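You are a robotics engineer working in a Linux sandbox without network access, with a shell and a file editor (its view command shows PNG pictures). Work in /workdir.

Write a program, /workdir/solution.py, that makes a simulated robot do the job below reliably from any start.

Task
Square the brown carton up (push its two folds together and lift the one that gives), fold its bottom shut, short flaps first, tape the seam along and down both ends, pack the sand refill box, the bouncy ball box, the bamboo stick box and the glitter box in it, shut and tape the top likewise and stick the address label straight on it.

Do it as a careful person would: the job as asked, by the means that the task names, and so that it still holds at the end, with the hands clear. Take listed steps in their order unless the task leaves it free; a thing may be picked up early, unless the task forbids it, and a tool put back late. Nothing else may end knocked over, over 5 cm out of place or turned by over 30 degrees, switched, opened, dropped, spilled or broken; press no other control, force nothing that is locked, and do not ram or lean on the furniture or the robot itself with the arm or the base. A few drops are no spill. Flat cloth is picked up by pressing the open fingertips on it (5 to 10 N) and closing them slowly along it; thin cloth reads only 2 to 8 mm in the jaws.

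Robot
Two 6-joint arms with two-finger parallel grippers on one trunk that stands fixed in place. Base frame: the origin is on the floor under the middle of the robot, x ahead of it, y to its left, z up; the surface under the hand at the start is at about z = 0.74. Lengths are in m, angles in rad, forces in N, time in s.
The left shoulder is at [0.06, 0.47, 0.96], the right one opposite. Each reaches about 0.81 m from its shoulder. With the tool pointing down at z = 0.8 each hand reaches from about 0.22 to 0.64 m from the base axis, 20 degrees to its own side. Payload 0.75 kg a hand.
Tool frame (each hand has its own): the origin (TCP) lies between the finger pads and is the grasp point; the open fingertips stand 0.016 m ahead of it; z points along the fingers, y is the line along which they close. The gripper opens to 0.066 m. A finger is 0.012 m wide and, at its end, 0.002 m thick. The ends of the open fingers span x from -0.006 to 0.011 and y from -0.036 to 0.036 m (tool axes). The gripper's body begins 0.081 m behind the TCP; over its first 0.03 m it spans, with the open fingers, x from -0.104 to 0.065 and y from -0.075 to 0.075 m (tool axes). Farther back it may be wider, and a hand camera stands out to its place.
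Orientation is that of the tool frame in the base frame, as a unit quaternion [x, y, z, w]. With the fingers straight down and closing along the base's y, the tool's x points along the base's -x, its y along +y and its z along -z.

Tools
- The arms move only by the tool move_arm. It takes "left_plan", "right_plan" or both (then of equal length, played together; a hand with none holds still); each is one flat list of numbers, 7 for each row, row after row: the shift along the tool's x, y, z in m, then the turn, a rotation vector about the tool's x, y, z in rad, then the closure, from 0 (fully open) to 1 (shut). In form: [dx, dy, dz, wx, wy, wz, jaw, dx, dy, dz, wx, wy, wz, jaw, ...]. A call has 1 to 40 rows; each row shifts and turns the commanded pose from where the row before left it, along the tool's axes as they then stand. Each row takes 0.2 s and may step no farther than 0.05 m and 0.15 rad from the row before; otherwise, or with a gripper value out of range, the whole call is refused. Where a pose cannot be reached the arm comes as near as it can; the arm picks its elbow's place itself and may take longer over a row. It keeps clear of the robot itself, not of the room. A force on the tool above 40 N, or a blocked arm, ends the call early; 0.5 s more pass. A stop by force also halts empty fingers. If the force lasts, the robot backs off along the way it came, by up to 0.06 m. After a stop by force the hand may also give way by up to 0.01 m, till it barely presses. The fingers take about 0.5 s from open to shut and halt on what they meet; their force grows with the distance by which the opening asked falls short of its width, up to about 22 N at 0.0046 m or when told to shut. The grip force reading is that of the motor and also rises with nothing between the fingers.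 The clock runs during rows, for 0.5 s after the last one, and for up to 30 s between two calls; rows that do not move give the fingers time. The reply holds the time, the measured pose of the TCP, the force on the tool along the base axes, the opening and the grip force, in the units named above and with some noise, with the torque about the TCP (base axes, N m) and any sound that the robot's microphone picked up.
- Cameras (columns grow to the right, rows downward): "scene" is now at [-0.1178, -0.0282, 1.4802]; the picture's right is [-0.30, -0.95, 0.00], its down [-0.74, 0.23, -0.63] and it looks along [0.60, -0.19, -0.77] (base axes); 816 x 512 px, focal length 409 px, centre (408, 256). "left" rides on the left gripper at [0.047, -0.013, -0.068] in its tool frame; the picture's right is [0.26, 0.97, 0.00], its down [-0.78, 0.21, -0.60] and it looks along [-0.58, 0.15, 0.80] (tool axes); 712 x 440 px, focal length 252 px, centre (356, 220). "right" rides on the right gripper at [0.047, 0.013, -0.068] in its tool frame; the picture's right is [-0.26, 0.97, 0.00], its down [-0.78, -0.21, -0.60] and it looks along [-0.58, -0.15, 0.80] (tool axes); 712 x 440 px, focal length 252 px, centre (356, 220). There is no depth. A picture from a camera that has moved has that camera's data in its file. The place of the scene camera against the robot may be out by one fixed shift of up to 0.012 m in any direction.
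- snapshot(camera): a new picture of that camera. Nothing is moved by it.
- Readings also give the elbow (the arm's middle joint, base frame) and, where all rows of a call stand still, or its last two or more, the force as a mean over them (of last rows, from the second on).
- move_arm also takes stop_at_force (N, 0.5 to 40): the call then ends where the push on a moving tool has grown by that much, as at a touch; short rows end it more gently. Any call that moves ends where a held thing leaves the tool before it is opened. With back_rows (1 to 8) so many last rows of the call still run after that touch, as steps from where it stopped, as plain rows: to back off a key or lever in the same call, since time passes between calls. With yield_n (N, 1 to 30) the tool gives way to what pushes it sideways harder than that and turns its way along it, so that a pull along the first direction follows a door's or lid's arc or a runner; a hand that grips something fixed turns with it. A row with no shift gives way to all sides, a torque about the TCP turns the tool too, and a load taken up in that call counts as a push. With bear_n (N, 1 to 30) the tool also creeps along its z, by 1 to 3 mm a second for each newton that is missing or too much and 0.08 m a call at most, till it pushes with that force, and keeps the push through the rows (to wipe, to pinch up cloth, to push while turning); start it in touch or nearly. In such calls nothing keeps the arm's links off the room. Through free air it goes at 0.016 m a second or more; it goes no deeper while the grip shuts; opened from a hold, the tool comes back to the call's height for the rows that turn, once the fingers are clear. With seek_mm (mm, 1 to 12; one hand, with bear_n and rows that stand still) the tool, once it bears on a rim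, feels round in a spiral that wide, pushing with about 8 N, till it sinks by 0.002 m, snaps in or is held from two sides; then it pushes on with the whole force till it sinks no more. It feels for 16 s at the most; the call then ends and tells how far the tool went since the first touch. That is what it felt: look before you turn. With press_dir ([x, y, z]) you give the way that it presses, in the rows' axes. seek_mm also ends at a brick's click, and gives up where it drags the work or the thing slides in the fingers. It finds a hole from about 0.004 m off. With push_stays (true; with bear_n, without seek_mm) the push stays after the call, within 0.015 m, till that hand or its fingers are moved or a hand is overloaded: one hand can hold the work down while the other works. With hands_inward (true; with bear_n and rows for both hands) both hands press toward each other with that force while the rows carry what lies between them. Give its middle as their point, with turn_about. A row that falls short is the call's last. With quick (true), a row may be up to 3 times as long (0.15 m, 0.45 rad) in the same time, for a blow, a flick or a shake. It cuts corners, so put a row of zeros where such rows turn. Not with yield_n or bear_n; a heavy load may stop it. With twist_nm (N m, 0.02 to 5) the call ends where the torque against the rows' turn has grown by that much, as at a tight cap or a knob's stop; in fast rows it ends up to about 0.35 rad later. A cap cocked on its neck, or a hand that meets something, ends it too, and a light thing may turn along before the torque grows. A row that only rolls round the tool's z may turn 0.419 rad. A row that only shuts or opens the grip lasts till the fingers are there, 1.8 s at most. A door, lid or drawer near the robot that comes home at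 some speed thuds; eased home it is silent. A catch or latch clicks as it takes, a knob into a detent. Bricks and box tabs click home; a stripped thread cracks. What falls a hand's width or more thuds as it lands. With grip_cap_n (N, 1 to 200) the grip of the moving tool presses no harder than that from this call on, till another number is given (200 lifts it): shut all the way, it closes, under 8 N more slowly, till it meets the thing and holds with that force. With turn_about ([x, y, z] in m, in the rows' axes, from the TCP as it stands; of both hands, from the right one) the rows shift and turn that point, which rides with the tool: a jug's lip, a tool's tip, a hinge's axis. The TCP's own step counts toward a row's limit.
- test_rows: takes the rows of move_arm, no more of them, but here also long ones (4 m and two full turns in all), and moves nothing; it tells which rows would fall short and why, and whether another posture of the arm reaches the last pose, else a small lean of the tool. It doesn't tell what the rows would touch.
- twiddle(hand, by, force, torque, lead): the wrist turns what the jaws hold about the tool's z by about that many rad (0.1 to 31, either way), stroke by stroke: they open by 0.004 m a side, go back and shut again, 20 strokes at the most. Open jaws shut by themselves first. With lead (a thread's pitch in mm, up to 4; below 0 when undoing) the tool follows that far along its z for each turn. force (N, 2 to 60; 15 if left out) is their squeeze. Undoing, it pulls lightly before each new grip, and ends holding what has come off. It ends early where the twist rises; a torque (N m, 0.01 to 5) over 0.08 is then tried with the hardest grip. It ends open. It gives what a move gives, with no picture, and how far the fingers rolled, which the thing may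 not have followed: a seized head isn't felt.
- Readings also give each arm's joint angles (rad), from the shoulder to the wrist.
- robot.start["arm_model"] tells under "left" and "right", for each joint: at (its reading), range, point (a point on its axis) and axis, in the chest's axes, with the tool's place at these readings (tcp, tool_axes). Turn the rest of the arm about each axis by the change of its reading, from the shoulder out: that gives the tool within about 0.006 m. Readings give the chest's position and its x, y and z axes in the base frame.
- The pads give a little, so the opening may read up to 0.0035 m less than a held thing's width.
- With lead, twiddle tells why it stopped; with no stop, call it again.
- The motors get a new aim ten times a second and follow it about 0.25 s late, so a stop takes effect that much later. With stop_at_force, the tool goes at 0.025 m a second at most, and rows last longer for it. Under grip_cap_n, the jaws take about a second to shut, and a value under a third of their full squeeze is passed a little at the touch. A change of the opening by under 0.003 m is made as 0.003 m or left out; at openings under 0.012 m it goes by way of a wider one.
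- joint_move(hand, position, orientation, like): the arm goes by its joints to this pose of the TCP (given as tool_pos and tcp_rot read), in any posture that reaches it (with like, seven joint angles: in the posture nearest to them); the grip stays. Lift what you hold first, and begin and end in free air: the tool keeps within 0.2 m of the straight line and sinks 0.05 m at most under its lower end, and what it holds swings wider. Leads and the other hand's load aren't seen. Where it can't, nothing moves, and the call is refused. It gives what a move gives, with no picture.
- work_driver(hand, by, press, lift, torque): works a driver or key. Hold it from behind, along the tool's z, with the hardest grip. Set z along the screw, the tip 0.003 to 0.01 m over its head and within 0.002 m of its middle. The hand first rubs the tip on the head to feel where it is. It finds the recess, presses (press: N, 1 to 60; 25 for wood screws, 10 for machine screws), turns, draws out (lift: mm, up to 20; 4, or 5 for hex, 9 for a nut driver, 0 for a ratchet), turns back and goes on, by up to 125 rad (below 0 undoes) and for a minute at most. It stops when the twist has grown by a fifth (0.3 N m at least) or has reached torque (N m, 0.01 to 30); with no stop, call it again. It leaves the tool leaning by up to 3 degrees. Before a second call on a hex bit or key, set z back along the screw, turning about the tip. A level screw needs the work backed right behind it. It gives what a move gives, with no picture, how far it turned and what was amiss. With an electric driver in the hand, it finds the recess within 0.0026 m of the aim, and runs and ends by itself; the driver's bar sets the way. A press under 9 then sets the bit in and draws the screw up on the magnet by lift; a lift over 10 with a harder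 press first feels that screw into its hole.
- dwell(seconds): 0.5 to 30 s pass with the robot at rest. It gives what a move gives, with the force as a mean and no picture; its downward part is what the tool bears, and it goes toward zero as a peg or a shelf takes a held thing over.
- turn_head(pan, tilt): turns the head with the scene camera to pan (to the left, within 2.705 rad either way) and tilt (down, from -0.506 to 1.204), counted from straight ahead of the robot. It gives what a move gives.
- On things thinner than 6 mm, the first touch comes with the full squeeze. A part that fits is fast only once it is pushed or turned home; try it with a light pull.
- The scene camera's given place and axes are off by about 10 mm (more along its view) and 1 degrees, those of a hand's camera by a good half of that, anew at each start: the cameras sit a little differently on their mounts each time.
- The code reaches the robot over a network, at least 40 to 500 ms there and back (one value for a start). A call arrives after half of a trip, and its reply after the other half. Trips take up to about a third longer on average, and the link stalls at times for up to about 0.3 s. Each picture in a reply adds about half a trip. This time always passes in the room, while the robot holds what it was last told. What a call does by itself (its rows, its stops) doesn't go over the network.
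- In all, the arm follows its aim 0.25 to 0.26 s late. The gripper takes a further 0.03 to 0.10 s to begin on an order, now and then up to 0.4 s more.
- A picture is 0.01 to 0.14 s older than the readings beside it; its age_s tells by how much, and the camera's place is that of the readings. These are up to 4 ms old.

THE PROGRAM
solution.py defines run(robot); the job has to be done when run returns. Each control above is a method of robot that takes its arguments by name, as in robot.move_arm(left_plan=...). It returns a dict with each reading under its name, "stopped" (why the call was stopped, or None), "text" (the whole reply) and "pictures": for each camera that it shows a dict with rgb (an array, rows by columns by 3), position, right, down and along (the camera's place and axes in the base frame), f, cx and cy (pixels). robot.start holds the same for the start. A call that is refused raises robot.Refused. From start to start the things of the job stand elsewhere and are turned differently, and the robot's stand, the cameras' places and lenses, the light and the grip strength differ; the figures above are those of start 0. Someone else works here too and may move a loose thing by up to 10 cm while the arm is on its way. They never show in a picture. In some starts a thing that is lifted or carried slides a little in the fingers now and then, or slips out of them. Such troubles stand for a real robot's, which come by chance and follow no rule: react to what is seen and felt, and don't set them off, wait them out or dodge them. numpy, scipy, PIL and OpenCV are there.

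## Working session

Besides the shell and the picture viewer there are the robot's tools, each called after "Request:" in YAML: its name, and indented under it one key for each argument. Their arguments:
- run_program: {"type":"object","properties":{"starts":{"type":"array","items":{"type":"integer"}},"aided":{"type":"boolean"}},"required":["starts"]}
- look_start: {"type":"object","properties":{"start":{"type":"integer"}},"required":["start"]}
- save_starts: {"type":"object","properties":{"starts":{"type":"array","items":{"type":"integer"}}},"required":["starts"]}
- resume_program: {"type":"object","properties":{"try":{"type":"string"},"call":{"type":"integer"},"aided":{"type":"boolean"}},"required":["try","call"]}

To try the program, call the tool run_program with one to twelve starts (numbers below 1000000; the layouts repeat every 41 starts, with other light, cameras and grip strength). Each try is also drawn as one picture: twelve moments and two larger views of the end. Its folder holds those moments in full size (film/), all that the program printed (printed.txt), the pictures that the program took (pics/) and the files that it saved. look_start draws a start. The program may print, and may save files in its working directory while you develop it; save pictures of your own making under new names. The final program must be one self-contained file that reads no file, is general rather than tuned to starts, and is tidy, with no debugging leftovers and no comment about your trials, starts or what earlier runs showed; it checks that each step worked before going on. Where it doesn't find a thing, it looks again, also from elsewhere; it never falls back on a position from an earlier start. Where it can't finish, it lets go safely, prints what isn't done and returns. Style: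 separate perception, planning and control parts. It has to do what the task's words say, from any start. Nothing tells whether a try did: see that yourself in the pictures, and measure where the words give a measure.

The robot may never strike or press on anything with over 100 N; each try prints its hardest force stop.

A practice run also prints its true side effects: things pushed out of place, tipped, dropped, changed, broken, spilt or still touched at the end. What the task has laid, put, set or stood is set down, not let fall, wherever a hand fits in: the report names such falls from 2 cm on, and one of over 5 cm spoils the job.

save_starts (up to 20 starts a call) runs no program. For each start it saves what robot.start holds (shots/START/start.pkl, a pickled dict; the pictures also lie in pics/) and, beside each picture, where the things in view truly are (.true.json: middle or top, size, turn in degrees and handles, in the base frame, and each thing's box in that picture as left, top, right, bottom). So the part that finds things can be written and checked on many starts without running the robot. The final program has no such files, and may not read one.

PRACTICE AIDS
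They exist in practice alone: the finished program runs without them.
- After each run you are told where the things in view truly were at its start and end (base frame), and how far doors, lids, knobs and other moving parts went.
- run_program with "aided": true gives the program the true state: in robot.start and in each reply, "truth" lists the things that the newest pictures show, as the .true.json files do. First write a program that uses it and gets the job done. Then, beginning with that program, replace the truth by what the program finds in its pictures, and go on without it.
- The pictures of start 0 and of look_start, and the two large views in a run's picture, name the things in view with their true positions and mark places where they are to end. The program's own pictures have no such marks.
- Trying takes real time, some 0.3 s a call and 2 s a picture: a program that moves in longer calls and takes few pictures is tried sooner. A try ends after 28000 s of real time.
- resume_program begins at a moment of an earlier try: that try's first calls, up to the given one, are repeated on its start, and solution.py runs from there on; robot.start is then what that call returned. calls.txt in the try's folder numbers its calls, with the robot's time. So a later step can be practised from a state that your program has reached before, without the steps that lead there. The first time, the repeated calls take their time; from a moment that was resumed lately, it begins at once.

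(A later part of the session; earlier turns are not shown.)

```bash
cd /workdir && cat src/see.py
```

```text
# ---------------------------------------------------- perception: pictures

COLOURS = {"card": (-60, 26, 0.17), "tape": (-60, 20, 0.56), "red": (-12, 20, 0.3), "blue": (135, 35, 0.2),
           "green": (-138, 42, 0.11), "purple": (52, 32, 0.17), "table": (-130, 36, 0.09)}  # hue, its tolerance, least saturation
BOX_COLOURS = {SAND: "red", BALL: "blue", BAMBOO: "green", GLITTER: "purple"}
CALIBRATION = {"left": slice(0, 12), "right": slice(12, 24), "scene": slice(24, 30)}  # joint offsets, then the camera's mount
CALIBRATION_SPREAD = np.r_[np.tile(np.repeat((0.015, 0.05, 0.004, 0.01), 3), 2), np.repeat((0.013, 0.018), 3)]
FINGER = np.array([[x, y, z] for z, xs, ys in ((0.019, (-0.009, 0.013), (-0.003, 0.006)), (-0.045, (-0.024, 0.024), (-0.003, 0.03)))
                   for x in xs for y in ys])
FINGER_ROOT = np.array(list(product((-0.045, 0.02), (0.0, 0.055), (-0.045, -0.066))))
HAND_CAMERA, HAND_CAMERA_AXIS = vec(0.047, 0, -0.068), vec(-0.59, 0, 0.81)
STAND_EDGE = np.array(list(product((0.125, 0.191), (-0.7, 0.7), (STAND - 0.01, STAND + 0.003))))


def ramp(v, width):
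    return np.clip(v / width + 0.5, 0, 1)


def twist(v):
    return pose(v[:3], turn(v[3:]))


def sample(image, uv):
    uv = np.asarray(uv, np.float32) - 0.5
    return cv2.remap(image, uv[..., 0], uv[..., 1], cv2.INTER_LINEAR, borderMode=cv2.BORDER_REPLICATE)


class View:
    """A picture, where it was taken from, and what the robot hides in it."""

    def __init__(self, camera, reading, calibration, loads):
        picture = reading["pictures"][camera]
        self.camera, self.f, self.centre = camera, picture["f"], vec(picture["cx"], picture["cy"])
        self.given = pose(picture["position"], axes(picture["along"], picture["down"]))
        self.joints = {hand: joints_of(reading, hand) for hand in HANDS}
        self.openings = {hand: reading[hand + "_opening"] for hand in HANDS}
        self.rgb = cv2.GaussianBlur(np.asarray(picture["rgb"], np.float32), (0, 0), 0.7)
        red, green, blue = np.moveaxis(np.log(self.rgb + 8), 2, 0)
        self.hue, self.saturation = deg(np.arctan2(blue - green, red - green)), np.hypot(blue - green, red - green)
        self.brightness, self.masks, self.loads = self.rgb.max(axis=2), {}, loads
        self.calibrate(calibration)

    def placed(self, calibration):
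        """The way from the base frame into the camera's."""
        own = calibration[CALIBRATION[self.camera]]
        T = self.given @ twist(own[-6:])
        if self.camera in HANDS:
            q = self.joints[self.camera]
            T = forward(self.camera, q + own[:6]) @ inv(forward(self.camera, q)) @ T
        return inv(T)

    def calibrate(self, calibration):
        self.inward = self.placed(calibration)
        self.blind = self.painted(apply(self.inward, [STAND_EDGE] if self.camera == "scene" else np.zeros((0, 8, 3))))
        for hand in HANDS:
            q = self.joints[hand] + calibration[CALIBRATION[hand]][:6]
            T, elbow, wrist, _ = chain(hand, q)
            fingers = [(part + (0, self.openings[hand] / 2, 0)) * (1, s, 1) for s in (1, -1) for part in (FINGER, FINGER_ROOT)]
            self.blind |= self.painted(apply(self.inward @ T, fingers))
            if hand != self.camera:
                links = [[*(a + (b - a) * s), 0.04] for a, b in ((wrist, elbow), (elbow, SHOULDER[hand])) for s in np.linspace(0, 1, 9)]
                balls = np.vstack([arm_balls(hand, q, self.loads[hand])[7:], links])
                self.blind |= self.painted(apply(self.inward, balls[:, None, :3] + CORNERS * (0.85 * balls[:, 3] + 0.004)[:, None, None]))
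        self.blind[[0, -1]] = self.blind[:, [0, -1]] = 1

    def pixels(self, points):
        """Pixels of points in the camera's frame."""
        return self.centre + self.f * points[..., :2] / np.maximum(points[..., 2:], 0.004)

    def on_plane(self, uv, z):
        """The point at height z that is seen at a pixel."""
        T = inv(self.inward)
        ray = T[:3, :3] @ (*((uv - self.centre) / self.f), 1)
        return T[:3, 3] + ray * (z - T[2, 3]) / ray[2]

    def painted(self, parts, shrink=1):
        """A mask of convex parts that are given in the camera's frame."""
        mask = np.zeros([n // shrink for n in self.hue.shape], np.uint8)
        parts = parts[parts[..., 2].max(axis=1) > 0.01]
        for corners in np.clip((self.pixels(parts) / shrink - 0.5) * 8, -1e5, 1e5).astype(np.int32):
            cv2.fillConvexPoly(mask, cv2.convexHull(corners), 1, shift=3)
        return mask

    def mask(self, colour):
        """How surely each pixel belongs to a thing of the colour."""
        if colour not in self.masks:
            if colour == "white":
                mask = ramp(0.15 - self.saturation, 0.08) * ramp(self.brightness - 135, 50)
            else:
                hue, tolerance, least = COLOURS[colour]
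                mask = ramp(tolerance - np.abs(wrap(self.hue - hue, 360)), 10) * ramp(self.saturation - least, 0.08)
            if colour == "green":
                greenness = -self.saturation * np.cos(rad(self.hue))
                pale = mask * (greenness < 0.25)
                table = (cv2.blur(greenness * pale, (45, 45)) + 0.003) / (cv2.blur(pale, (45, 45)) + 0.02)
                mask *= ramp(greenness - table - 0.075, 0.05)
            if colour == "table":
                mask *= 1 - self.mask("green")
            elif colour == "card":
                mask = np.maximum(mask, ramp(self.rgb[..., 0] - 250, 6) * ramp(self.saturation - 0.03, 0.04))
            elif colour in BOX_COLOURS.values():
                mask = np.maximum(mask, 0.8 * self.filled(mask, 25 if colour == "green" else 5))
            self.masks[colour] = mask.astype(np.float32)
        return self.masks[colour]

    @staticmethod
    def filled(mask, bridge):
        """The patches of a mask, joined over gaps of so many pixels, together with the print that they enclose."""
        solid = cv2.morphologyEx((mask > 0.5).astype(np.uint8), cv2.MORPH_OPEN, np.ones((2, 2))) if bridge > 5 else mask > 0.5
        closed = cv2.morphologyEx(solid.astype(np.uint8), cv2.MORPH_CLOSE, np.ones((bridge, bridge)))
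        hulls = np.zeros_like(closed)
        for contour in cv2.findContours(closed, cv2.RETR_EXTERNAL, cv2.CHAIN_APPROX_SIMPLE)[0]:
            hull = cv2.convexHull(contour)
            if cv2.contourArea(contour) > 0.2 * cv2.contourArea(hull) > 5:
                cv2.fillConvexPoly(hulls, hull, 1)
        return cv2.erode(hulls, np.ones((3, 3)))

    def overlap(self, shapes):
        """How well the shapes (colour, parts) cover pixels of their colours, in pixels."""
        total = 0.0
        for colour, parts in shapes:
            if (colour, 2) not in self.masks:
                worth = (1.25 * self.mask(colour) - 0.25 - 0.75 * self.mask("table")) * (1 - self.blind)
                self.masks[colour, 2] = cv2.resize(worth, None, fx=0.5, fy=0.5, interpolation=cv2.INTER_AREA)
            covered = self.painted(apply(self.inward, parts), 2)
            total += 4 * cv2.mean(self.masks[colour, 2], covered)[0] * cv2.countNonZero(covered)
        return total

    def blobs(self, colour):
        """The middles of the largest patches of a colour."""
        mask = cv2.morphologyEx(((self.mask(colour) > 0.5) & (self.blind == 0)).astype(np.uint8), cv2.MORPH_CLOSE, np.ones((5, 5)))
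        _, _, stats, middles = cv2.connectedComponentsWithStats(mask)
        return [middles[i] + 0.5 for i in 1 + np.argsort(-stats[1:, cv2.CC_STAT_AREA]) if stats[i, cv2.CC_STAT_AREA] > 30]


# ------------------------------------------------ perception: fitting shapes

class Outline:
    """Points on the visible outline of convex parts (in the camera's frame), and the picture's edges near them."""

    def __init__(self, view, colour, parts, spacing=0.006, only=None):
        self.view, self.colour = view, colour
        i, j = np.triu_indices(parts.shape[1], 1)
        planes = np.cross(parts[:, i], parts[:, j])
        planes /= np.linalg.norm(planes, axis=2, keepdims=True) + 1e-12
        sides = planes @ parts.transpose(0, 2, 1)
        facing = (sides.max(axis=2) < 1e-7).astype(int) - (sides.min(axis=2) > -1e-7)
        part, edge = np.nonzero(facing if only is None else facing * (np.arange(len(parts)) == only)[:, None])
        counts = np.round(np.linalg.norm(parts[part, i[edge]] - parts[part, j[edge]], axis=1) / spacing - 0.2).astype(int)
        share = np.concatenate([np.zeros(0)] + [(np.arange(n) + 0.5) / n for n in counts])
        part, edge = np.repeat(part, counts), np.repeat(edge, counts)
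        self.part, self.ends, self.share = part, (i[edge], j[edge]), share[:, None]
        outward, points = planes[part, edge] * facing[part, edge, None], self.points(parts)
        uv, (rows, columns) = view.pixels(points), view.blind.shape
        seen = (points[:, 2] > 0.03) & (view.blind[np.clip(uv[:, 1], 0, rows - 1).astype(int), np.clip(uv[:, 0], 0, columns - 1).astype(int)] == 0)
        behind = np.full(len(part), np.inf)
        if len(parts) > 1:
            behind = self.depth_behind(parts, points + outward * (0.002 + 1.5 * points[:, 2:] / view.f))
        keep = seen & (behind > 0.012)
        self.part, self.ends, self.share = part[keep], (i[edge][keep], j[edge][keep]), self.share[keep]
        self.uv, self.depth, self.outer = uv[keep], points[keep, 2], np.isinf(behind[keep])
        self.normal = outward[keep, :2] / np.linalg.norm(outward[keep, :2], axis=1, keepdims=True)

    def points(self, parts):
        return parts[..., self.part, self.ends[0], :] * (1 - self.share) + parts[..., self.part, self.ends[1], :] * self.share

    @staticmethod
    def depth_behind(slabs, points):
        """How far behind each point its line of sight first meets one of the slabs."""
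        into = np.linalg.inv((slabs[:, [4, 2, 1]] - slabs[:, :1]) / 2)
        origin, ray = -slabs.mean(axis=1, keepdims=True) @ into, points @ into + 1e-12
        a, b = (-1 - origin) / ray, (1 - origin) / ray
        enter, leave = np.minimum(a, b).max(axis=2), np.maximum(a, b).min(axis=2)
        return (np.where((enter < leave) & (leave > 0), enter, np.inf).min(axis=0) - 1) * np.linalg.norm(points, axis=1)

    def match(self, reach):
        """For each point: how many pixels farther out the best edge within reach lies, and how clear it is (0 to 1)."""
        view, reach = self.view, int(reach)
        if len(self.uv) == 0:
            return np.zeros(0), np.zeros(0)
        across = np.arange(-reach - 4, reach + 5)
        lines = self.uv[:, None] + across[:, None] * self.normal[:, None]
        beside = (self.normal[:, ::-1] * (1.5, -1.5))[:, None]
        rgb, own, table = (sum(sample(image, lines + k * beside) for k in (-1, 0, 1)) / 3
                           for image in (view.rgb, view.mask(self.colour), view.mask("table")))
        step = np.linalg.norm(rgb[:, 2:] - rgb[:, :-2], axis=2) / (rgb[:, 1:-1].mean(axis=2) + 60)
        inside, outside = np.maximum(own[:, :-8], own[:, 2:-6]), np.minimum(own[:, 6:-2], own[:, 8:])
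        change = inside * (1 - outside) * (0.5 + 0.5 * table[:, 6:-2]) * (1 - table[:, 2:-6])
        clear = (1 - np.exp(-step[:, 3:-3] / 0.15)) * np.where(self.outer[:, None], change, 0.6)
        clear *= (sample(view.blind, lines)[:, 4:-4] == 0) & (step[:, 3:-3] >= np.maximum(step[:, 2:-4], step[:, 4:-2]))
        best, rows = np.argmax(clear * np.exp(-0.7 * (across[4:-4] / reach) ** 2), axis=1), np.arange(len(lines))
        a, b, c = (step[rows, best + k] for k in (2, 3, 4))
        return best - reach + np.clip(0.5 * (c - a) / np.maximum(2 * b - a - c, 1e-6), -0.5, 0.5), clear[rows, best]

    def agreement(self, within=0.002):
        """For each point: whether a clear edge lies on it."""
        offset, clear = self.match(4 + 1000 * within)
        return (clear > 0.12) & (np.abs(offset) < 1 + within * self.view.f / self.depth)


def refine(sights, x, spread, reaches):
    """Fit the numbers x to the pictures' edges. `sights(x)` lists (view, colour, parts in the camera's frame)."""
    free, first, x = np.nonzero(spread)[0], np.array(x, float), np.array(x, float)
    for reach in reaches:
        tries = [sights(x)] + [sights(x + 0.01 * spread * (np.arange(len(x)) == i)) for i in free]
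        rows = []
        for k, sight in enumerate(tries[0]):
            outline, view = Outline(*sight), sight[0]
            offset, clear = outline.match(reach * (0.5 if view.camera == "scene" else 1) + 1)
            moved = ((view.pixels(outline.points(np.array([t[k][2] for t in tries[1:]]))) - outline.uv) * outline.normal).sum(axis=2)
            noise = np.hypot(0.6, np.where(outline.outer, 0.001, 0.003) * view.f / outline.depth)
            rows.append(np.column_stack([100 * moved.T / noise[:, None], offset / noise, 0.1 * reach / noise, clear * (clear > 0.1)]))
        rows = np.vstack(rows)
        J, miss, slack, clear = rows[:, :-3], *rows[:, -3:].T
        change, prior = np.zeros(len(free)), (x - first)[free] / spread[free]
        for soft in (4, 2, 1, 1):
            weight = 0.15 * clear / (1 + ((miss - J @ change) / (soft * (1 + slack))) ** 2)
            change = np.linalg.solve(J.T @ (weight[:, None] * J) + np.eye(len(free)), J.T @ (weight * miss) - prior)
        x[free] += change * spread[free]
    return x


def climb(score, x, step):
    """A nearby x with a higher score."""
    x, step, best, halvings = np.array(x, float), np.array(step, float), score(x), 0
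    for _ in range(16):
        before = best
        for i, sign in product(np.nonzero(step)[0], (1, -1)):
            y = x + sign * step * (np.arange(len(x)) == i)
            best, x = max((best, x), (score(y), y), key=lambda k: k[0])
        if best == before:
            step, halvings = step / 2, halvings + 1
            if halvings == 3:
                break
    return x


class Model:
    """A thing that is built from a few numbers; for a thing that lies loose the first three are its x, y and yaw."""

    def __init__(self, build, shapes_of, x, spread):
        self.build, self.shapes_of, self.x, self.spread = build, shapes_of, np.array(x, float), np.array(spread, float)

    def thing(self):
        return self.build(self.x)

    def shapes(self, x):
        return self.shapes_of(self.build(x))

    def sights(self, views, x):
        shapes = self.shapes(x)
        return [(view, colour, apply(view.inward, parts)) for view in views for colour, parts in shapes]

    def fit(self, views, reaches=(24, 12, 6, 4)):
        self.x = refine(partial(self.sights, views), self.x, self.spread, reaches)
        return self

    def support(self, views):
        """The share of the outline that the pictures bear out; low where little of it is in view."""
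        outlines = [Outline(*sight) for sight in self.sights(views, self.x)]
        agree = np.concatenate([outline.agreement()[outline.outer] for outline in outlines])
        return agree.sum() / (len(agree) + 6)

    def merit(self, views):
        """The support, and half as much again where the thing's colours fill its outline."""
        shapes = self.shapes(self.x)
        area = sum((view.painted(apply(view.inward, parts)) > view.blind).sum() for view in views for _, parts in shapes)
        return self.support(views) + 0.5 * sum(view.overlap(shapes) for view in views) / (area + 50)

    def search(self, views, places, yaws):
        """Take the place and yaw at which the thing best covers its colours."""
        def score(x):
            shapes = self.shapes(x)
            return sum(view.overlap(shapes) * (1 if view.camera == "scene" else 0.1) for view in views)

        seeds = sorted((np.r_[place[:2], yaw, self.x[3:]] for place in places for yaw in yaws), key=score)[-2:]
        step = np.r_[0.012, 0.012, 0.12, np.zeros(len(self.x) - 3)]
        step[3:4] = 0.5 * self.spread[3:4]
        self.x = max((climb(score, seed, step) for seed in seeds), key=score)
        return self

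    def scan(self, views, index, values, part):
        """Take the value of one number at which most of a part's outline meets edges."""
        def score(value):
            x = np.where(np.arange(len(self.x)) == index, value, self.x)
            outlines = [Outline(*sight, only=part) for sight in self.sights(views, x)]
            return sum((outline.agreement(0.005) - 0.5).sum() for outline in outlines)

        self.x[index] = max(values, key=lambda v: score(v) - ((v - self.x[index]) / self.spread[index]) ** 2)


def prism(middle, radius, *heights):
    return np.array([[[*(middle[:2] + radius * vec(np.cos(a), np.sin(a))), z]
                      for z in heights for a in np.linspace(0, 2 * np.pi, 24, endpoint=False)]])


ROLL = vec(0.129, 0.0272, 0)
GUN_SHAPES = [("red", CORNERS[None] * (0.0636, 0.0095, 0.015) + (0.005, 0.001, 0)), ("red", prism(ROLL, 0.038, 0.024)),
              ("tape", prism(ROLL, 0.053, -0.025, 0.024))]
PLACE_SPREAD = (0.03, 0.03, 0.3)


def numbers(frame):
    return [frame[0, 3], frame[1, 3], yaw_of(frame)]


def gun_shapes(frame):
    return [(colour, apply(frame, parts)) for colour, parts in GUN_SHAPES]


def gun_model(frame):
    return Model(lambda x: level(x[0], x[1], GUN_Z, x[2]) @ pose(-ROLL), gun_shapes, numbers(frame @ pose(ROLL)), PLACE_SPREAD)


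def held_gun_model(frame):
    """The gun as it may have slid in the fingers."""
    grip = GUN_GRIP[:3, 3]
    return Model(lambda x: frame @ pose(grip) @ twist(x) @ pose(-grip), gun_shapes, np.zeros(6), (0.008, 0.001, 0.005, 0.02, 0.06, 0.015))


def label_model(frame):
    corners = CORNERS[None, ::2] * LABEL_HALF
    return Model(lambda x: level(x[0], x[1], frame[2, 3], wrap(x[2], np.pi)), lambda T: [("white", apply(T, corners))],
                 numbers(frame), PLACE_SPREAD)


def box_model(name, box):
    return Model(lambda x: Box(level(x[0], x[1], box.frame[2, 3], x[2]), box.size),
                 lambda b: [(BOX_COLOURS[name], b.corners()[None])], numbers(box.frame), PLACE_SPREAD)


def carton_model(carton, skew_spread=0.04, flap_spread=4):
    def lying(x):
        return Carton.lying_on(level(x[0], x[1], TABLE, x[2]) @ pose(WIDE * np.cos(x[3]) * EY), x[3])

    def standing(x):
        return Carton(level(x[0], x[1], carton.frame[2, 3], x[2]), x[3], [x[4:], carton.flaps[1]])

    def shapes(c):
        return [("card", c.panels())]

    if carton.lies():
        return Model(lying, shapes, [*carton.frame[:2, 3], yaw_of(carton.ground()), carton.skew], (*PLACE_SPREAD, skew_spread))
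    return Model(standing, shapes, [*numbers(carton.frame), carton.skew, *carton.flaps[0]],
                 np.r_[PLACE_SPREAD, skew_spread, np.ones(4) * flap_spread])


def found(views, model_for, colour, z, yaws, most=4, within=lambda place: True):
    """The best fit of a thing to any patch of its colour in the robot's reach, as (merit, model)."""
    best, places = (-np.inf, None), []
    for place in (view.on_plane(uv, z) for view in views for uv in view.blobs(colour)[:2 * most]):
        if -0.15 < place[0] < 0.74 and -0.74 < place[1] < 0.45 and within(place) and all(np.linalg.norm(place - p) > 0.03 for p in places):
            places.append(place)
    for place in places[:most]:
        model = model_for().search(views, [place], yaws).fit(views, (10, 6, 4))
        best = max(best, (model.merit(views), model), key=lambda k: k[0])
    return best


def slot_darkness(view, ground):
    """How dark the flat carton is where the slots between its upper flaps should be."""
    x, y = np.meshgrid(np.r_[np.linspace(-0.11, -0.06, 8), np.linspace(0.06, 0.11, 8)], np.linspace(-0.052, -0.028, 25))
    uv = view.pixels(apply(view.inward @ ground, np.dstack([x, y, np.full(x.shape, 0.01)])))
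    shade, seen = sample(view.brightness, uv), sample(view.blind, uv).max(axis=0) == 0
    return (1 - shade.min(axis=0) / np.median(shade, axis=0))[seen].sum() / (seen.sum() + 1)


def table_bounds(view):
    """The x of the table's near edge and of the foot of the leaflet, and the y of the table's left edge."""
    xs, ys = np.arange(0.18, 0.85, 0.003), np.arange(-0.6, 0.5, 0.003)
    x, y = np.meshgrid(xs, ys, indexing="ij")
    uv = view.pixels(apply(view.inward, np.dstack([x, y, np.full(x.shape, TABLE)])))
    table = cv2.morphologyEx((sample(view.mask("table"), uv) > 0.5).astype(np.uint8), cv2.MORPH_OPEN, np.ones((3, 3)))
    _, patches, stats, _ = cv2.connectedComponentsWithStats(table)
    if len(stats) < 2:
        raise Trouble("the table is not in sight")
    main = patches == 1 + np.argmax(stats[1:, cv2.CC_STAT_AREA])
    front, left = xs[np.argmax(main.sum(axis=1) > 25)], ys[::-1][np.argmax(main.sum(axis=0)[::-1] > 25)]
    ends = (table * x).max(axis=0)[(ys > left - 0.6) & (ys < left - 0.25)]
    return front, np.median(ends), left


def calibrated(views, models, calibration):
    """Fit the calibration and the things' places to many pictures at once."""
    cuts = np.cumsum([len(calibration)] + [len(model.x) for model in models])[:-1]
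    last = {}

    def remembered(key, function, x):
        if key not in last or not np.array_equal(last[key][0], x):
            last[key] = x, function()
        return last[key][1]

    def sights(x):
        own, *rest = np.split(x, cuts)
        shapes = [shape for model, y in zip(models, rest) for shape in remembered(model, partial(model.shapes, y), y)]
        inward = [remembered(view, partial(view.placed, own), own[CALIBRATION[view.camera]]) for view in views]
        return [(view, colour, apply(T, parts)) for view, T in zip(views, inward) for colour, parts in shapes]

    x = refine(sights, np.concatenate([calibration] + [model.x for model in models]),
               np.concatenate([CALIBRATION_SPREAD] + [model.spread for model in models]), (45, 30, 18, 10, 6, 4, 3))
    calibration, *rest = np.split(x, cuts)
    for model, y in zip(models, rest):
        model.x = y
    return calibration


# --------------------------------------------- perception: keeping up to date

HEAD_PAN, HEAD_TILT = -0.15, 1.0
FLAT = rad(2)


def yaws_to(end, step):
    return rad(np.arange(0, end, step))


def find_flat_carton(views):
    flat = Carton.lying_on(pose(TABLE * EZ), FLAT)
    merit, model = found(views, partial(carton_model, flat, 0.005), "card", TABLE, yaws_to(180, 15))
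    if model is not None:
        turned = model.x + np.pi * (np.arange(4) == 2)
        model.x = max((model.x, turned), key=lambda x: slot_darkness(views[0], model.build(x).ground()))
    return merit, model


def find_gun(views):
    return found(views, partial(gun_model, np.eye(4)), "tape", GUN_Z + 0.01, yaws_to(360, 20))


def find_label(views):
    merit, model = found(views, partial(label_model, pose(LABEL_Z * EZ)), "white", LABEL_Z, yaws_to(180, 20), 6,
                         lambda p: p[0] > 0.35 and p[1] > -0.3)
    return merit - 0.45, model


def find_box(views, name, floors=(TABLE,), tumbled=False):
    """A box on one of the floors; `tumbled` allows for any face being up."""
    a, b, c = BOX_SIZES[name]
    fits = [found(views, partial(box_model, name, Box(pose((z + size[2] / 2) * EZ), size)), BOX_COLOURS[name], z + 0.02,
                  yaws_to(180, 20), within=lambda p: (p[0] < 0.187) == (z == STAND))
            for z in floors for size in [(a, b, c), (a, c, b), (b, c, a)][:3 if tumbled else 1]]
    return max(fits, key=lambda k: k[0])


class Eyes:
    """Takes the pictures and keeps the room's record of the things up to date."""

    SURE = 0.55

    def __init__(self, robot, rig, room):
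        self.robot, self.rig, self.room = robot, rig, room
        self.calibration = np.zeros(len(CALIBRATION_SPREAD))

    def view(self, camera):
        reading = {**self.rig.reading, **self.robot.snapshot(camera=camera)}
        return View(camera, reading, self.calibration, {hand: self.rig.arms[hand].load for hand in HANDS})

    def views_of(self, point):
        """Pictures from the head, and from each hand that is near the point and faces it."""
        def faces(T):
            way = apply(inv(T), point) - HAND_CAMERA
            return np.linalg.norm(way) < 0.38 and unit(way) @ HAND_CAMERA_AXIS > 0.55

        return [self.view(camera) for camera in ["scene"] + [hand for hand in HANDS if faces(self.rig.pose(hand))]]

    def record(self, models):
        room, things = self.room, {name: model.thing() for name, model in models.items()}
        room.carton, room.gun, room.feeder = (things.get(name) for name in ("carton", "gun", "label"))
        room.boxes = {name: things[name] for name in BOX_SIZES if name in things}

    def survey(self, stand_back):
        """Find all things, and calibrate the arms and cameras on them."""
        finders = {"carton": find_flat_carton, "gun": find_gun, "label": find_label,
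                   **{name: partial(find_box, name=name) for name in BOX_SIZES}}
        missing = list(finders)
        for attempt, pan in enumerate((0, 0, 0.15, -0.15)):
            self.robot.turn_head(pan=HEAD_PAN + pan, tilt=HEAD_TILT)
            stand_back()
            first = self.view("scene")
            self.room.table_front, self.room.leaflet_front, self.room.table_left = table_bounds(first)
            fits = {name: find([first]) for name, find in finders.items()}
            models = {name: model for name, (merit, model) in fits.items() if merit > 0.65}
            if "carton" not in models:
                continue
            self.record(models)
            views = self.hand_views(stand_back, 6 + attempt)
            views.insert(0, self.view("scene"))
            if any(model.support(views[:1]) < 0.5 * model.support([first]) for model in models.values()):
                continue
            calibration = calibrated(views, list(models.values()), self.calibration)
            for view in views:
                view.calibrate(calibration)
            models = {name: models[name] if name in models and models[name].support(views) > self.SURE else find(views)[1]
                      for name, find in finders.items()}
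            missing = [name for name, model in models.items() if model is None or model.support(views) < 0.45]
            if not missing:
                self.calibration = calibration
                for hand in HANDS:
                    self.rig.set_offset(hand, calibration[CALIBRATION[hand]][:6])
                self.room.table_front, self.room.leaflet_front, self.room.table_left = table_bounds(views[0])
                return self.record(models)
        raise Trouble(f"the {' and the '.join(missing)} cannot be found")

    def hand_views(self, stand_back, count):
        rig, views = self.rig, []
        blocks = np.vstack([self.room.blocks(), [block(np.eye(4), (0.18, -1, 0), (1.2, 0.5, 0.785))]])
        for hand in HANDS:
            for q in survey_postures(hand, self.room.carton.frame[:3, 3], blocks, rig.arms[hand].aim, count):
                with suppress(Trouble):
                    rig.travel(blocks, **{hand: q})
                views.append(self.view(hand))
            stand_back()
        return views

    def followed(self, name, views, models, find):
        """The model that fits best where it was expected; failing that, the thing is searched for afresh."""
        model = max((model.fit(views) for model in models), key=lambda m: m.merit(views))
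        if model.support(views) < self.SURE:
            model = max([model] + [m for m in find(views)[1:] if m is not None], key=lambda m: m.merit(views))
        if model.support(views) < 0.3:
            raise Trouble(f"the {name} is not in sight")
        return model

    def carton(self, skews=(), flaps=()):
        """The carton, which may have been opened to one of the skews, or have had the listed flaps folded."""
        old = self.room.carton
        guesses = [Carton.lying_on(old.ground(), skew) for skew in skews] or [old]
        views, spread = self.views_of(old.frame[:3, 3]), 0.1 if skews else 0.04

        def search(views):
            places = [shifted(old.frame, (x, y, 0))[:3, 3] for x, y in product(np.linspace(-0.1, 0.1, 5), repeat=2)]
            models = [carton_model(guess, spread) for guess in guesses]
            return [None] + [m.search(views[:1], places, m.x[2] + vec(-0.5, 0, 0.5)).fit(views) for m in models]

        model = self.followed("carton", views, [carton_model(guess, spread) for guess in guesses], search)
        for k in flaps:
            model.scan(views, 4 + k, np.arange(-42, 100, 6), 3 * k + 1)
        self.room.carton = model.fit(views, (6, 4)).thing()
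        return self.room.carton

    def box(self, name):
        old = self.room.boxes[name]
        find = partial(find_box, name=name, floors=(TABLE, STAND), tumbled=True)
        self.room.boxes[name] = box = self.followed(name, self.views_of(old.frame[:3, 3]), [box_model(name, old)], find).thing()
        if box.frame[:3, 0] @ old.frame[:3, 0] < 0:
            box.frame = box.frame @ level(0, 0, 0, np.pi)
        return box

    def gun(self):
        self.room.gun = self.followed("tape gun", self.views_of(apply(self.room.gun, ROLL)), [gun_model(self.room.gun)], find_gun).thing()
        return self.room.gun

    def grip_on_gun(self, grip):
        """The tool's pose in the frame of the gun that it holds."""
        tool = self.rig.pose("right")
        return inv(held_gun_model(tool @ inv(grip)).fit([self.view("right")]).thing()) @ tool

    def label(self):
        self.room.feeder = self.followed("label", self.views_of(self.room.feeder[:3, 3]), [label_model(self.room.feeder)], find_label).thing()
        return self.room.feeder
```

```bash
cd /workdir && for s in 0 1 8 22 28 20; do echo "== $s"; cut -c1-200 runs/059_start$s/log.txt; done
```

```text
== 0
## 0 look round: t0 call 0 pics 0 real 0
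survey sllllllrrrrrrs [-7 3 -2 28 16 -14 5 0 7 -4 5 1 -11 -3 -2 43 15 -20 5 5 5 6 3 -0 9 7 -1 -2 5 2] [222 672 213] at[463 -217 746] yaw85 up0.00 th2 fl[0 0 0 0]
  err [-3 3 -0]0.0 [-1 4 0]-0.2 [-3 2 0]0.4 [-2 1 0]0.3 [-3 2 0]0.3 [-2 2 0]0.6 [-3 2 0]0.6
## 1 make room: t64 call 30 pics 14 real 79
t70 sl 0.1s sup0.87 sand r [312 81 758] moved [0 1 0]-0.0 err [-2 2 0]0.3
t89 sl 0.1s sup0.87 bouncy [428 140 757] moved [-0 -0 0]-0.3 err [-3 1 0]0.0
t112 sr 0.1s sup0.93 bamboo [289 -117 755] moved [-1 0 0]-0.7 err [-4 2 0]-0.0
t134 sl 0.1s sup0.80 glitte [462 29 756] moved [1 0 0]-0.1 err [-2 2 0]0.5
## 2 square the carton up: t154 call 93 pics 22 real 200
t158 sr 0.2s sup0.90 carton at[466 -220 747] yaw85 up-0.00 th2 fl[0 0 0 0] err [-3 3 -0]0.5 th-0 [0 0 0 0] 
t163 sr 0.2s sup0.88 carton at[393 -155 747] yaw89 up0.00 th2 fl[0 0 0 0] err [-3 3 -0]0.3 th0 [0 0 0 0] 
t167 slr 0.3s sup0.91 carton at[393 -155 746] yaw89 up0.00 th2 fl[0 0 0 0] err [-3 2 -0]0.2 th-0 [0 0 0 0] 
t181 slr 0.4s sup0.91 carton at[397 -134 779] yaw89 up-0.00 th30 fl[0 0 0 0] err [-3 3 -0]0.2 th-1 [0 0 0 0] 
t189 slr 0.4s sup0.90 carton at[395 -138 774] yaw90 up0.00 th26 fl[0 0 0 0] err [-3 2 -0]0.1 th-0 [0 0 0 0] 
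t192 slr 0.3s sup0.91 carton at[395 -138 774] yaw89 up-0.00 th26 fl[0 0 0 0] err [-3 2 -0]0.2 th-0 [0 -0 0 0] 
t224 slr 0.4s sup0.96 carton at[397 -89 784] yaw90 up0.00 th35 fl[0 0 1 0] err [-3 3 -0]0.2 th-0 [0 0 -1 0] 
t229 slr 0.3s sup0.93 carton at[397 -89 784] yaw90 up0.00 th35 fl[0 0 1 0] err [-3 3 -0]0.2 th-0 [0 -0 -1 0] 
t258 slr 0.4s sup0.96 carton at[395 -47 786] yaw90 up-0.00 th37 fl[0 0 1 0] err [-3 3 -0]0.1 th-0 [0 0 -1 0] 
t262 slr 0.3s sup0.90 carton at[395 -47 786] yaw90 up-0.00 th37 fl[0 0 1 0] err [-3 2 -0]0.1 th0 [0 -0 -1 0] 
t306 slr 0.4s sup0.96 carton at[397 -6 787] yaw93 up-0.00 th39 fl[0 0 1 0] err [-2 3 -0]0.1 th-0 [0 0 -1 0] 
!! TROUBLE t306 square the carton up the carton does not come square ['square_up:1949']
== 1
## 0 look round: t0 call 0 pics 0 real 0
survey sllllllrrrrrrs [14 -3 1 -46 -16 -4 1 1 -5 2 4 2 -2 -1 -1 7 -5 39 5 -3 7 -5 -4 -2 2 6 2 3 5 -13] [252 675 360] at[462 -24 746] yaw-164 up0.00 th2 fl[0 0 0 0]
  err [3 -1 -0]-0.1 [3 1 0]-0.8 [2 -3 0]0.5 [3 -1 0]-1.0 [3 -3 0]-0.7 [3 -2 0]0.4 [3 -1 0]-0.4
## 1 make room: t61 call 30 pics 14 real 84
t69 sl 0.1s sup0.77 sand r [381 292 758] moved [0 -0 0]0.7 err [3 -2 0]-0.3
t91 sl 0.1s sup0.92 bouncy [500 272 757] moved [-0 0 0]0.2 err [2 -2 0]-0.6
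t116 sl 0.1s sup0.90 bamboo [337 200 755] moved [1 0 0]-0.7 err [4 -2 0]-0.3
t140 sl 0.1s sup0.83 glitte [504 182 756] moved [1 0 0]0.2 err [4 -1 0]-0.3
## 2 square the carton up: t159 call 93 pics 22 real 216
t164 sr 0.2s sup0.93 carton at[460 -23 747] yaw-164 up-0.00 th2 fl[0 0 0 0] err [2 0 -0]0.1 th0 [0 0 0 0] 
t173 sr 0.3s sup0.83 carton at[339 -69 747] yaw176 up0.00 th2 fl[0 0 0 0] err [2 1 -0]-0.2 th0 [0 -0 0 0] 
t180 sr 0.2s sup0.84 carton at[339 -69 747] yaw176 up0.00 th2 fl[0 0 0 0] err [1 1 -0]-0.6 th-0 [0 -0 0 0] 
t188 sr 0.2s sup0.82 carton at[373 -98 747] yaw82 up0.00 th2 fl[0 0 0 0] err [2 0 -0]0.0 th-0 [0 -0 0 0] 
t193 slr 0.2s sup0.90 carton at[373 -97 746] yaw82 up0.00 th2 fl[0 0 0 0] err [3 0 -0]0.1 th-0 [0 -0 0 0] 
   t199.0 STOP stopped in row 1 (right hand): the force on the tool passed its limit at 44 N (the readings are from after the
   t200.6 STOP stopped in row 5 (right hand): the force on the tool passed its limit at 40 N (the readings are from after the
t208 slr 0.9s sup0.48 carton at[380 -80 776] yaw82 up0.00 th2 fl[0 0 0 0] err [8 -4 -18]0.5 th25 [0 0 0 0] BAD
t212 slr 0.3s sup0.89 carton at[374 -83 746] yaw82 up0.00 th2 fl[0 0 0 0] err [3 -0 -0]0.1 th-1 [0 0 -0 0] 
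   t217.7 STOP stopped in row 4 (right hand): the force on the tool passed its limit at 45 N (the readings are from after the
t228 slr 0.4s sup0.95 carton at[383 -56 778] yaw82 up0.00 th29 fl[0 0 0 0] err [3 1 -1]0.0 th-0 [0 0 -0 0] 
t236 slr 0.4s sup0.93 carton at[383 -57 775] yaw83 up-0.00 th26 fl[0 0 0 0] err [3 0 -0]-0.2 th-0 [0 0 -0 -0] 
t239 slr 0.3s sup0.92 carton at[383 -57 774] yaw82 up-0.00 th26 fl[0 1 0 0] err [3 -0 -0]-0.3 th-0 [0 -1 -0 0] 
   t249.8 STOP stopped in row 30 (right hand): the force on the tool passed its limit at 40 N (the readings are from after th
t272 slr 0.4s sup0.97 carton at[390 -6 783] yaw82 up-0.00 th34 fl[0 1 1 0] err [4 1 -0]-0.2 th-1 [0 -1 -1 -0] 
t278 slr 0.3s sup0.90 carton at[391 -6 783] yaw82 up-0.00 th34 fl[0 1 1 0] err [3 0 -0]-0.2 th-0 [0 -1 -1 0] 
   t287.8 STOP stopped in row 29 (right hand): the force on the tool passed its limit at 40 N (the readings are from after th
t307 slr 0.4s sup0.96 carton at[397 38 785] yaw82 up-0.00 th36 fl[0 0 1 0] err [3 1 -0]-0.2 th-0 [0 0 -1 -0] 
t311 slr 0.3s sup0.88 carton at[397 38 785] yaw82 up-0.00 th36 fl[0 0 1 0] err [3 0 -0]-0.3 th-0 [0 -0 -1 0] 
t356 slr 0.4s sup0.94 carton at[409 79 786] yaw82 up0.00 th38 fl[0 0 1 0] err [3 0 -0]-0.2 th-0 [0 0 -1 -0] 
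!! TROUBLE t356 square the carton up the carton does not come square ['square_up:1949']
== 8
## 0 look round: t0 call 0 pics 0 real 0
survey sllllllrrrrrrs [12 -0 0 -14 8 -13 -1 3 -2 -3 2 1 -15 0 -6 58 -10 4 1 1 -9 -2 -2 -2 10 -9 8 11 -6 7] [222 639 192] at[313 -364 746] yaw83 up0.00 th2 fl[0 0 0 0]
  err [4 3 -0]0.2 [6 3 0]-0.3 [2 3 0]0.6 [3 2 0]0.4 [3 2 0]0.1 [3 2 0]0.8 [3 2 0]-0.3
## 1 make room: t60 call 30 pics 14 real 82
t67 sl 0.1s sup0.80 sand r [301 34 758] moved [0 -0 0]0.2 err [3 1 0]0.6
t86 sr 0.1s sup0.85 glitte [435 -123 756] moved [1 2 0]-0.1 err [4 4 0]-0.4
t109 sr 0.1s sup0.92 bamboo [332 -121 755] moved [-0 1 0]0.7 err [2 3 0]1.5
t129 sl 0.1s sup0.75 bouncy [429 -4 757] moved [-1 0 0]-0.2 err [2 2 0]-0.1
t134 sl 0.1s sup0.78 bouncy [405 -3 757] moved [5 1 0]-0.0 err [2 3 0]0.1
t139 sr 0.1s sup0.93 bouncy [405 -1 757] moved [0 2 0]0.3 err [2 5 0]0.4
## 2 square the carton up: t156 call 102 pics 26 real 219
t160 sr 0.2s sup0.96 carton at[309 -366 747] yaw83 up0.00 th2 fl[0 0 0 0] err [4 2 -0]-0.4 th-0 [0 0 0 0] 
t166 sr 0.2s sup0.95 carton at[341 -160 747] yaw90 up-0.00 th2 fl[0 0 0 0] err [4 2 -0]0.0 th0 [0 -0 0 0] 
t171 slr 0.3s sup0.94 carton at[341 -160 746] yaw90 up-0.00 th2 fl[0 0 -0 0] err [4 2 -0]0.2 th-0 [0 -0 0 0] 
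   t175.7 STOP stopped in row 4 (right hand): the force on the tool passed its limit at 43 N (the readings are from after the
t184 slr 0.4s sup0.92 carton at[344 -141 779] yaw90 up0.00 th30 fl[0 0 0 0] err [3 2 -0]0.3 th-0 [0 -0 0 0] 
t191 slr 0.4s sup0.96 carton at[346 -142 774] yaw90 up0.00 th26 fl[0 0 0 0] err [3 2 -0]0.1 th0 [0 0 0 0] 
t194 slr 0.3s sup0.91 carton at[346 -142 774] yaw90 up0.00 th26 fl[0 0 0 0] err [3 2 -0]0.2 th-0 [0 -0 0 0] 
t225 slr 0.4s sup0.93 carton at[352 -93 784] yaw89 up0.00 th35 fl[0 0 1 0] err [3 3 -0]0.4 th-0 [0 0 -1 0] 
t230 slr 0.3s sup0.91 carton at[352 -93 784] yaw89 up0.00 th35 fl[0 0 1 0] err [4 2 -0]0.1 th-0 [0 -0 -1 0] 
   t239.2 STOP stopped in row 29 (right hand): the force on the tool passed its limit at 40 N (the readings are from after th
t258 slr 0.4s sup0.92 carton at[362 -48 788] yaw89 up-0.00 th40 fl[0 0 1 0] err [2 3 -0]0.5 th0 [0 -0 -1 0] 
t262 slr 0.3s sup0.89 carton at[362 -49 788] yaw89 up0.00 th40 fl[0 0 1 0] err [2 2 -0]0.4 th-0 [0 -0 -1 0] 
   t271.9 STOP stopped in row 30 (right hand): the force on the tool passed its limit at 40 N (the readings are from after th
t306 slr 0.9s sup0.50 carton at[362 36 785] yaw86 up-0.02 th19 fl[0 0 1 0] err [4 4 -4]5.0 th5 [0 -0 -1 0] 
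!! TROUBLE t306 square the carton up the carton does not come square ['square_up:1949']
== 22
## 0 look round: t0 call 0 pics 0 real 0
survey sllllllrrrrrrs [-33 -2 5 55 -24 -37 5 -9 10 -13 7 2 -3 -3 8 -26 37 1 -3 4 1 -3 -9 -5 9 2 14 -10 -1 -0] [216 591 207] at[364 -218 746] yaw83 up0.00 th2 fl[0 0 0 0]
  err [-6 -3 -0]-0.6 [-11 -1 0]-1.2 [-4 -5 0]-0.8 [-2 -2 0]-1.2 [-1 -3 0]-0.3 [-3 -2 0]-1.0 [-4 -3 0]-0.6
## 1 make room: t65 call 30 pics 14 real 84
t73 sl 0.1s sup0.83 sand r [310 118 758] moved [0 1 0]0.2 err [-1 -1 0]-1.1
t95 sl 0.1s sup0.81 bouncy [417 132 757] moved [1 -1 0]0.0 err [-0 -4 0]-0.3
t118 sl 0.1s sup0.81 bamboo [308 24 755] moved [0 -0 0]0.1 err [-3 -2 0]-0.9
t145 sl 0.2s sup0.54 glitte [406 34 756] moved [0 -0 0]-0.4 err [-4 -3 0]-0.9
## 2 square the carton up: t166 call 91 pics 22 real 221
t170 sr 0.2s sup0.83 carton at[370 -215 746] yaw83 up0.00 th2 fl[0 0 0 0] err [-7 -2 -0]-0.5 th-1 [0 0 0 0] 
t176 sr 0.2s sup0.85 carton at[374 -202 747] yaw87 up-0.00 th2 fl[0 0 0 0] err [-6 -3 -0]-0.4 th-1 [0 -0 0 0] 
t181 slr 0.3s sup0.90 carton at[374 -202 746] yaw87 up-0.00 th2 fl[0 0 -0 0] err [-5 -3 -0]-0.5 th-0 [0 -0 0 0] 
t196 slr 0.4s sup0.95 carton at[380 -180 779] yaw86 up-0.00 th30 fl[0 0 0 0] err [-5 -3 -0]-0.4 th-0 [0 0 0 0] 
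t206 slr 0.4s sup0.94 carton at[382 -184 775] yaw87 up0.00 th26 fl[0 0 0 0] err [-5 -3 -1]-0.5 th-0 [0 0 0 0] 
t210 slr 0.3s sup0.72 carton at[382 -185 775] yaw87 up-0.00 th26 fl[0 0 0 0] err [-5 -2 -0]-0.4 th-0 [0 -0 0 0] 
t243 slr 1.0s sup0.51 carton at[386 -130 811] yaw87 up-0.00 th52 fl[0 0 1 0] err [3 -3 -9]0.3 th5 [0 0 -1 0] 
t247 slr 0.3s sup0.63 carton at[384 -148 784] yaw86 up0.00 th35 fl[0 0 1 0] err [-4 -2 -0]-0.2 th-1 [0 0 -1 0] 
t250 slr 0.2s sup0.82 carton at[384 -148 784] yaw86 up-0.00 th35 fl[0 0 1 0] err [-5 -3 -0]-0.7 th0 [0 -0 -1 0] 
t280 slr 1.0s sup0.32 carton at[389 -111 835] yaw86 up-0.00 th54 fl[0 0 1 0] err [11 -6 -27]-2.9 th27 [0 0 -1 0] BAD
t285 slr 0.3s sup0.94 carton at[383 -142 785] yaw84 up-0.00 th36 fl[0 0 1 0] err [-5 -3 -0]-0.5 th-0 [0 0 -1 0] 
t288 slr 0.3s sup0.85 carton at[383 -142 785] yaw84 up-0.00 th36 fl[0 0 1 0] err [-5 -3 -0]-0.6 th0 [0 -0 -1 0] 
t333 slr 0.8s sup0.38 carton at[386 -107 833] yaw83 up-0.00 th55 fl[0 0 1 0] err [11 -7 -24]-2.0 th26 [0 0 -1 0] BAD
!! TROUBLE t333 square the carton up the carton does not come square ['square_up:1949']
== 28
## 0 look round: t0 call 0 pics 0 real 0
survey sllllllrrrrrrs [3 -11 12 -20 -14 -9 1 5 1 -7 6 3 15 10 -13 -30 13 67 3 -4 3 -7 1 3 9 0 4 3 -0 27] [252 711 111] at[446 -346 746] yaw112 up0.00 th2 fl[0 0 0 0]
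  err [0 2 -0]-0.1 [1 3 0]-0.5 [-1 -1 0]0.0 [-0 0 0]-0.3 [-1 0 0]0.1 [-1 0 0]-0.3 [-0 0 0]-0.6
## 1 make room: t57 call 30 pics 14 real 77
t64 sl 0.1s sup0.90 bouncy [458 44 757] moved [1 -0 0]-0.0 err [-0 -0 0]0.0
t87 sl 0.1s sup0.81 sand r [347 19 758] moved [-0 0 0]0.2 err [-0 0 0]-0.1
t110 sr 0.1s sup0.70 bamboo [333 -89 755] moved [-0 0 0]1.2 err [-1 1 0]0.9
t130 sr 0.1s sup0.59 glitte [440 -64 756] moved [-1 1 0]1.0 err [-1 1 0]0.4
## 2 square the carton up: t146 call 94 pics 22 real 200
t152 sr 0.2s sup0.89 carton at[446 -348 747] yaw112 up-0.00 th2 fl[0 0 0 0] err [-0 1 -0]0.4 th-1 [0 0 0 0] 
t158 sr 0.2s sup0.87 carton at[388 -157 747] yaw91 up-0.00 th2 fl[0 0 0 0] err [1 -0 -0]0.5 th-2 [0 -0 0 0] 
t164 slr 0.3s sup0.89 carton at[388 -157 746] yaw91 up-0.00 th2 fl[0 0 0 0] err [1 -0 -0]0.2 th-0 [0 -0 0 0] 
t178 slr 0.4s sup0.73 carton at[388 -139 779] yaw90 up0.00 th30 fl[0 0 0 0] err [1 1 -0]-0.1 th-0 [0 0 0 0] 
t185 slr 0.4s sup0.74 carton at[389 -144 774] yaw91 up-0.00 th26 fl[0 0 0 0] err [2 0 -1]0.0 th-1 [0 0 0 0] 
t188 slr 0.3s sup0.65 carton at[389 -144 774] yaw91 up-0.00 th26 fl[0 0 0 0] err [1 1 -0]0.1 th-0 [0 -0 0 0] 
t220 slr 0.5s sup0.89 carton at[391 -97 784] yaw91 up0.00 th36 fl[0 0 1 0] err [2 0 -0]0.0 th0 [0 0 -1 0] 
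t224 slr 0.3s sup0.68 carton at[391 -97 784] yaw91 up-0.00 th36 fl[0 0 1 0] err [1 1 -0]0.0 th1 [0 -0 -1 0] 
t253 slr 0.5s sup0.79 carton at[394 -56 786] yaw92 up0.00 th37 fl[0 0 1 0] err [1 0 -0]-0.1 th0 [0 0 -1 0] 
t259 slr 0.3s sup0.66 carton at[394 -56 786] yaw92 up-0.00 th37 fl[0 0 1 0] err [1 0 -0]-0.0 th1 [0 -0 -1 0] 
t303 slr 0.9s sup0.36 carton at[395 -20 817] yaw92 up-0.00 th59 fl[0 0 1 0] err [11 16 -10]3.6 th1 [0 0 -1 0] BAD
!! TROUBLE t303 square the carton up the carton does not come square ['square_up:1949']
== 20
## 0 look round: t0 call 0 pics 0 real 0
!! TROUBLE t9 look round the carton and the gun and the label and the sand refill box and the bouncy ball box and the bamboo stick box and the glitter box cannot be found ['look_round:1749', 'survey:2
```

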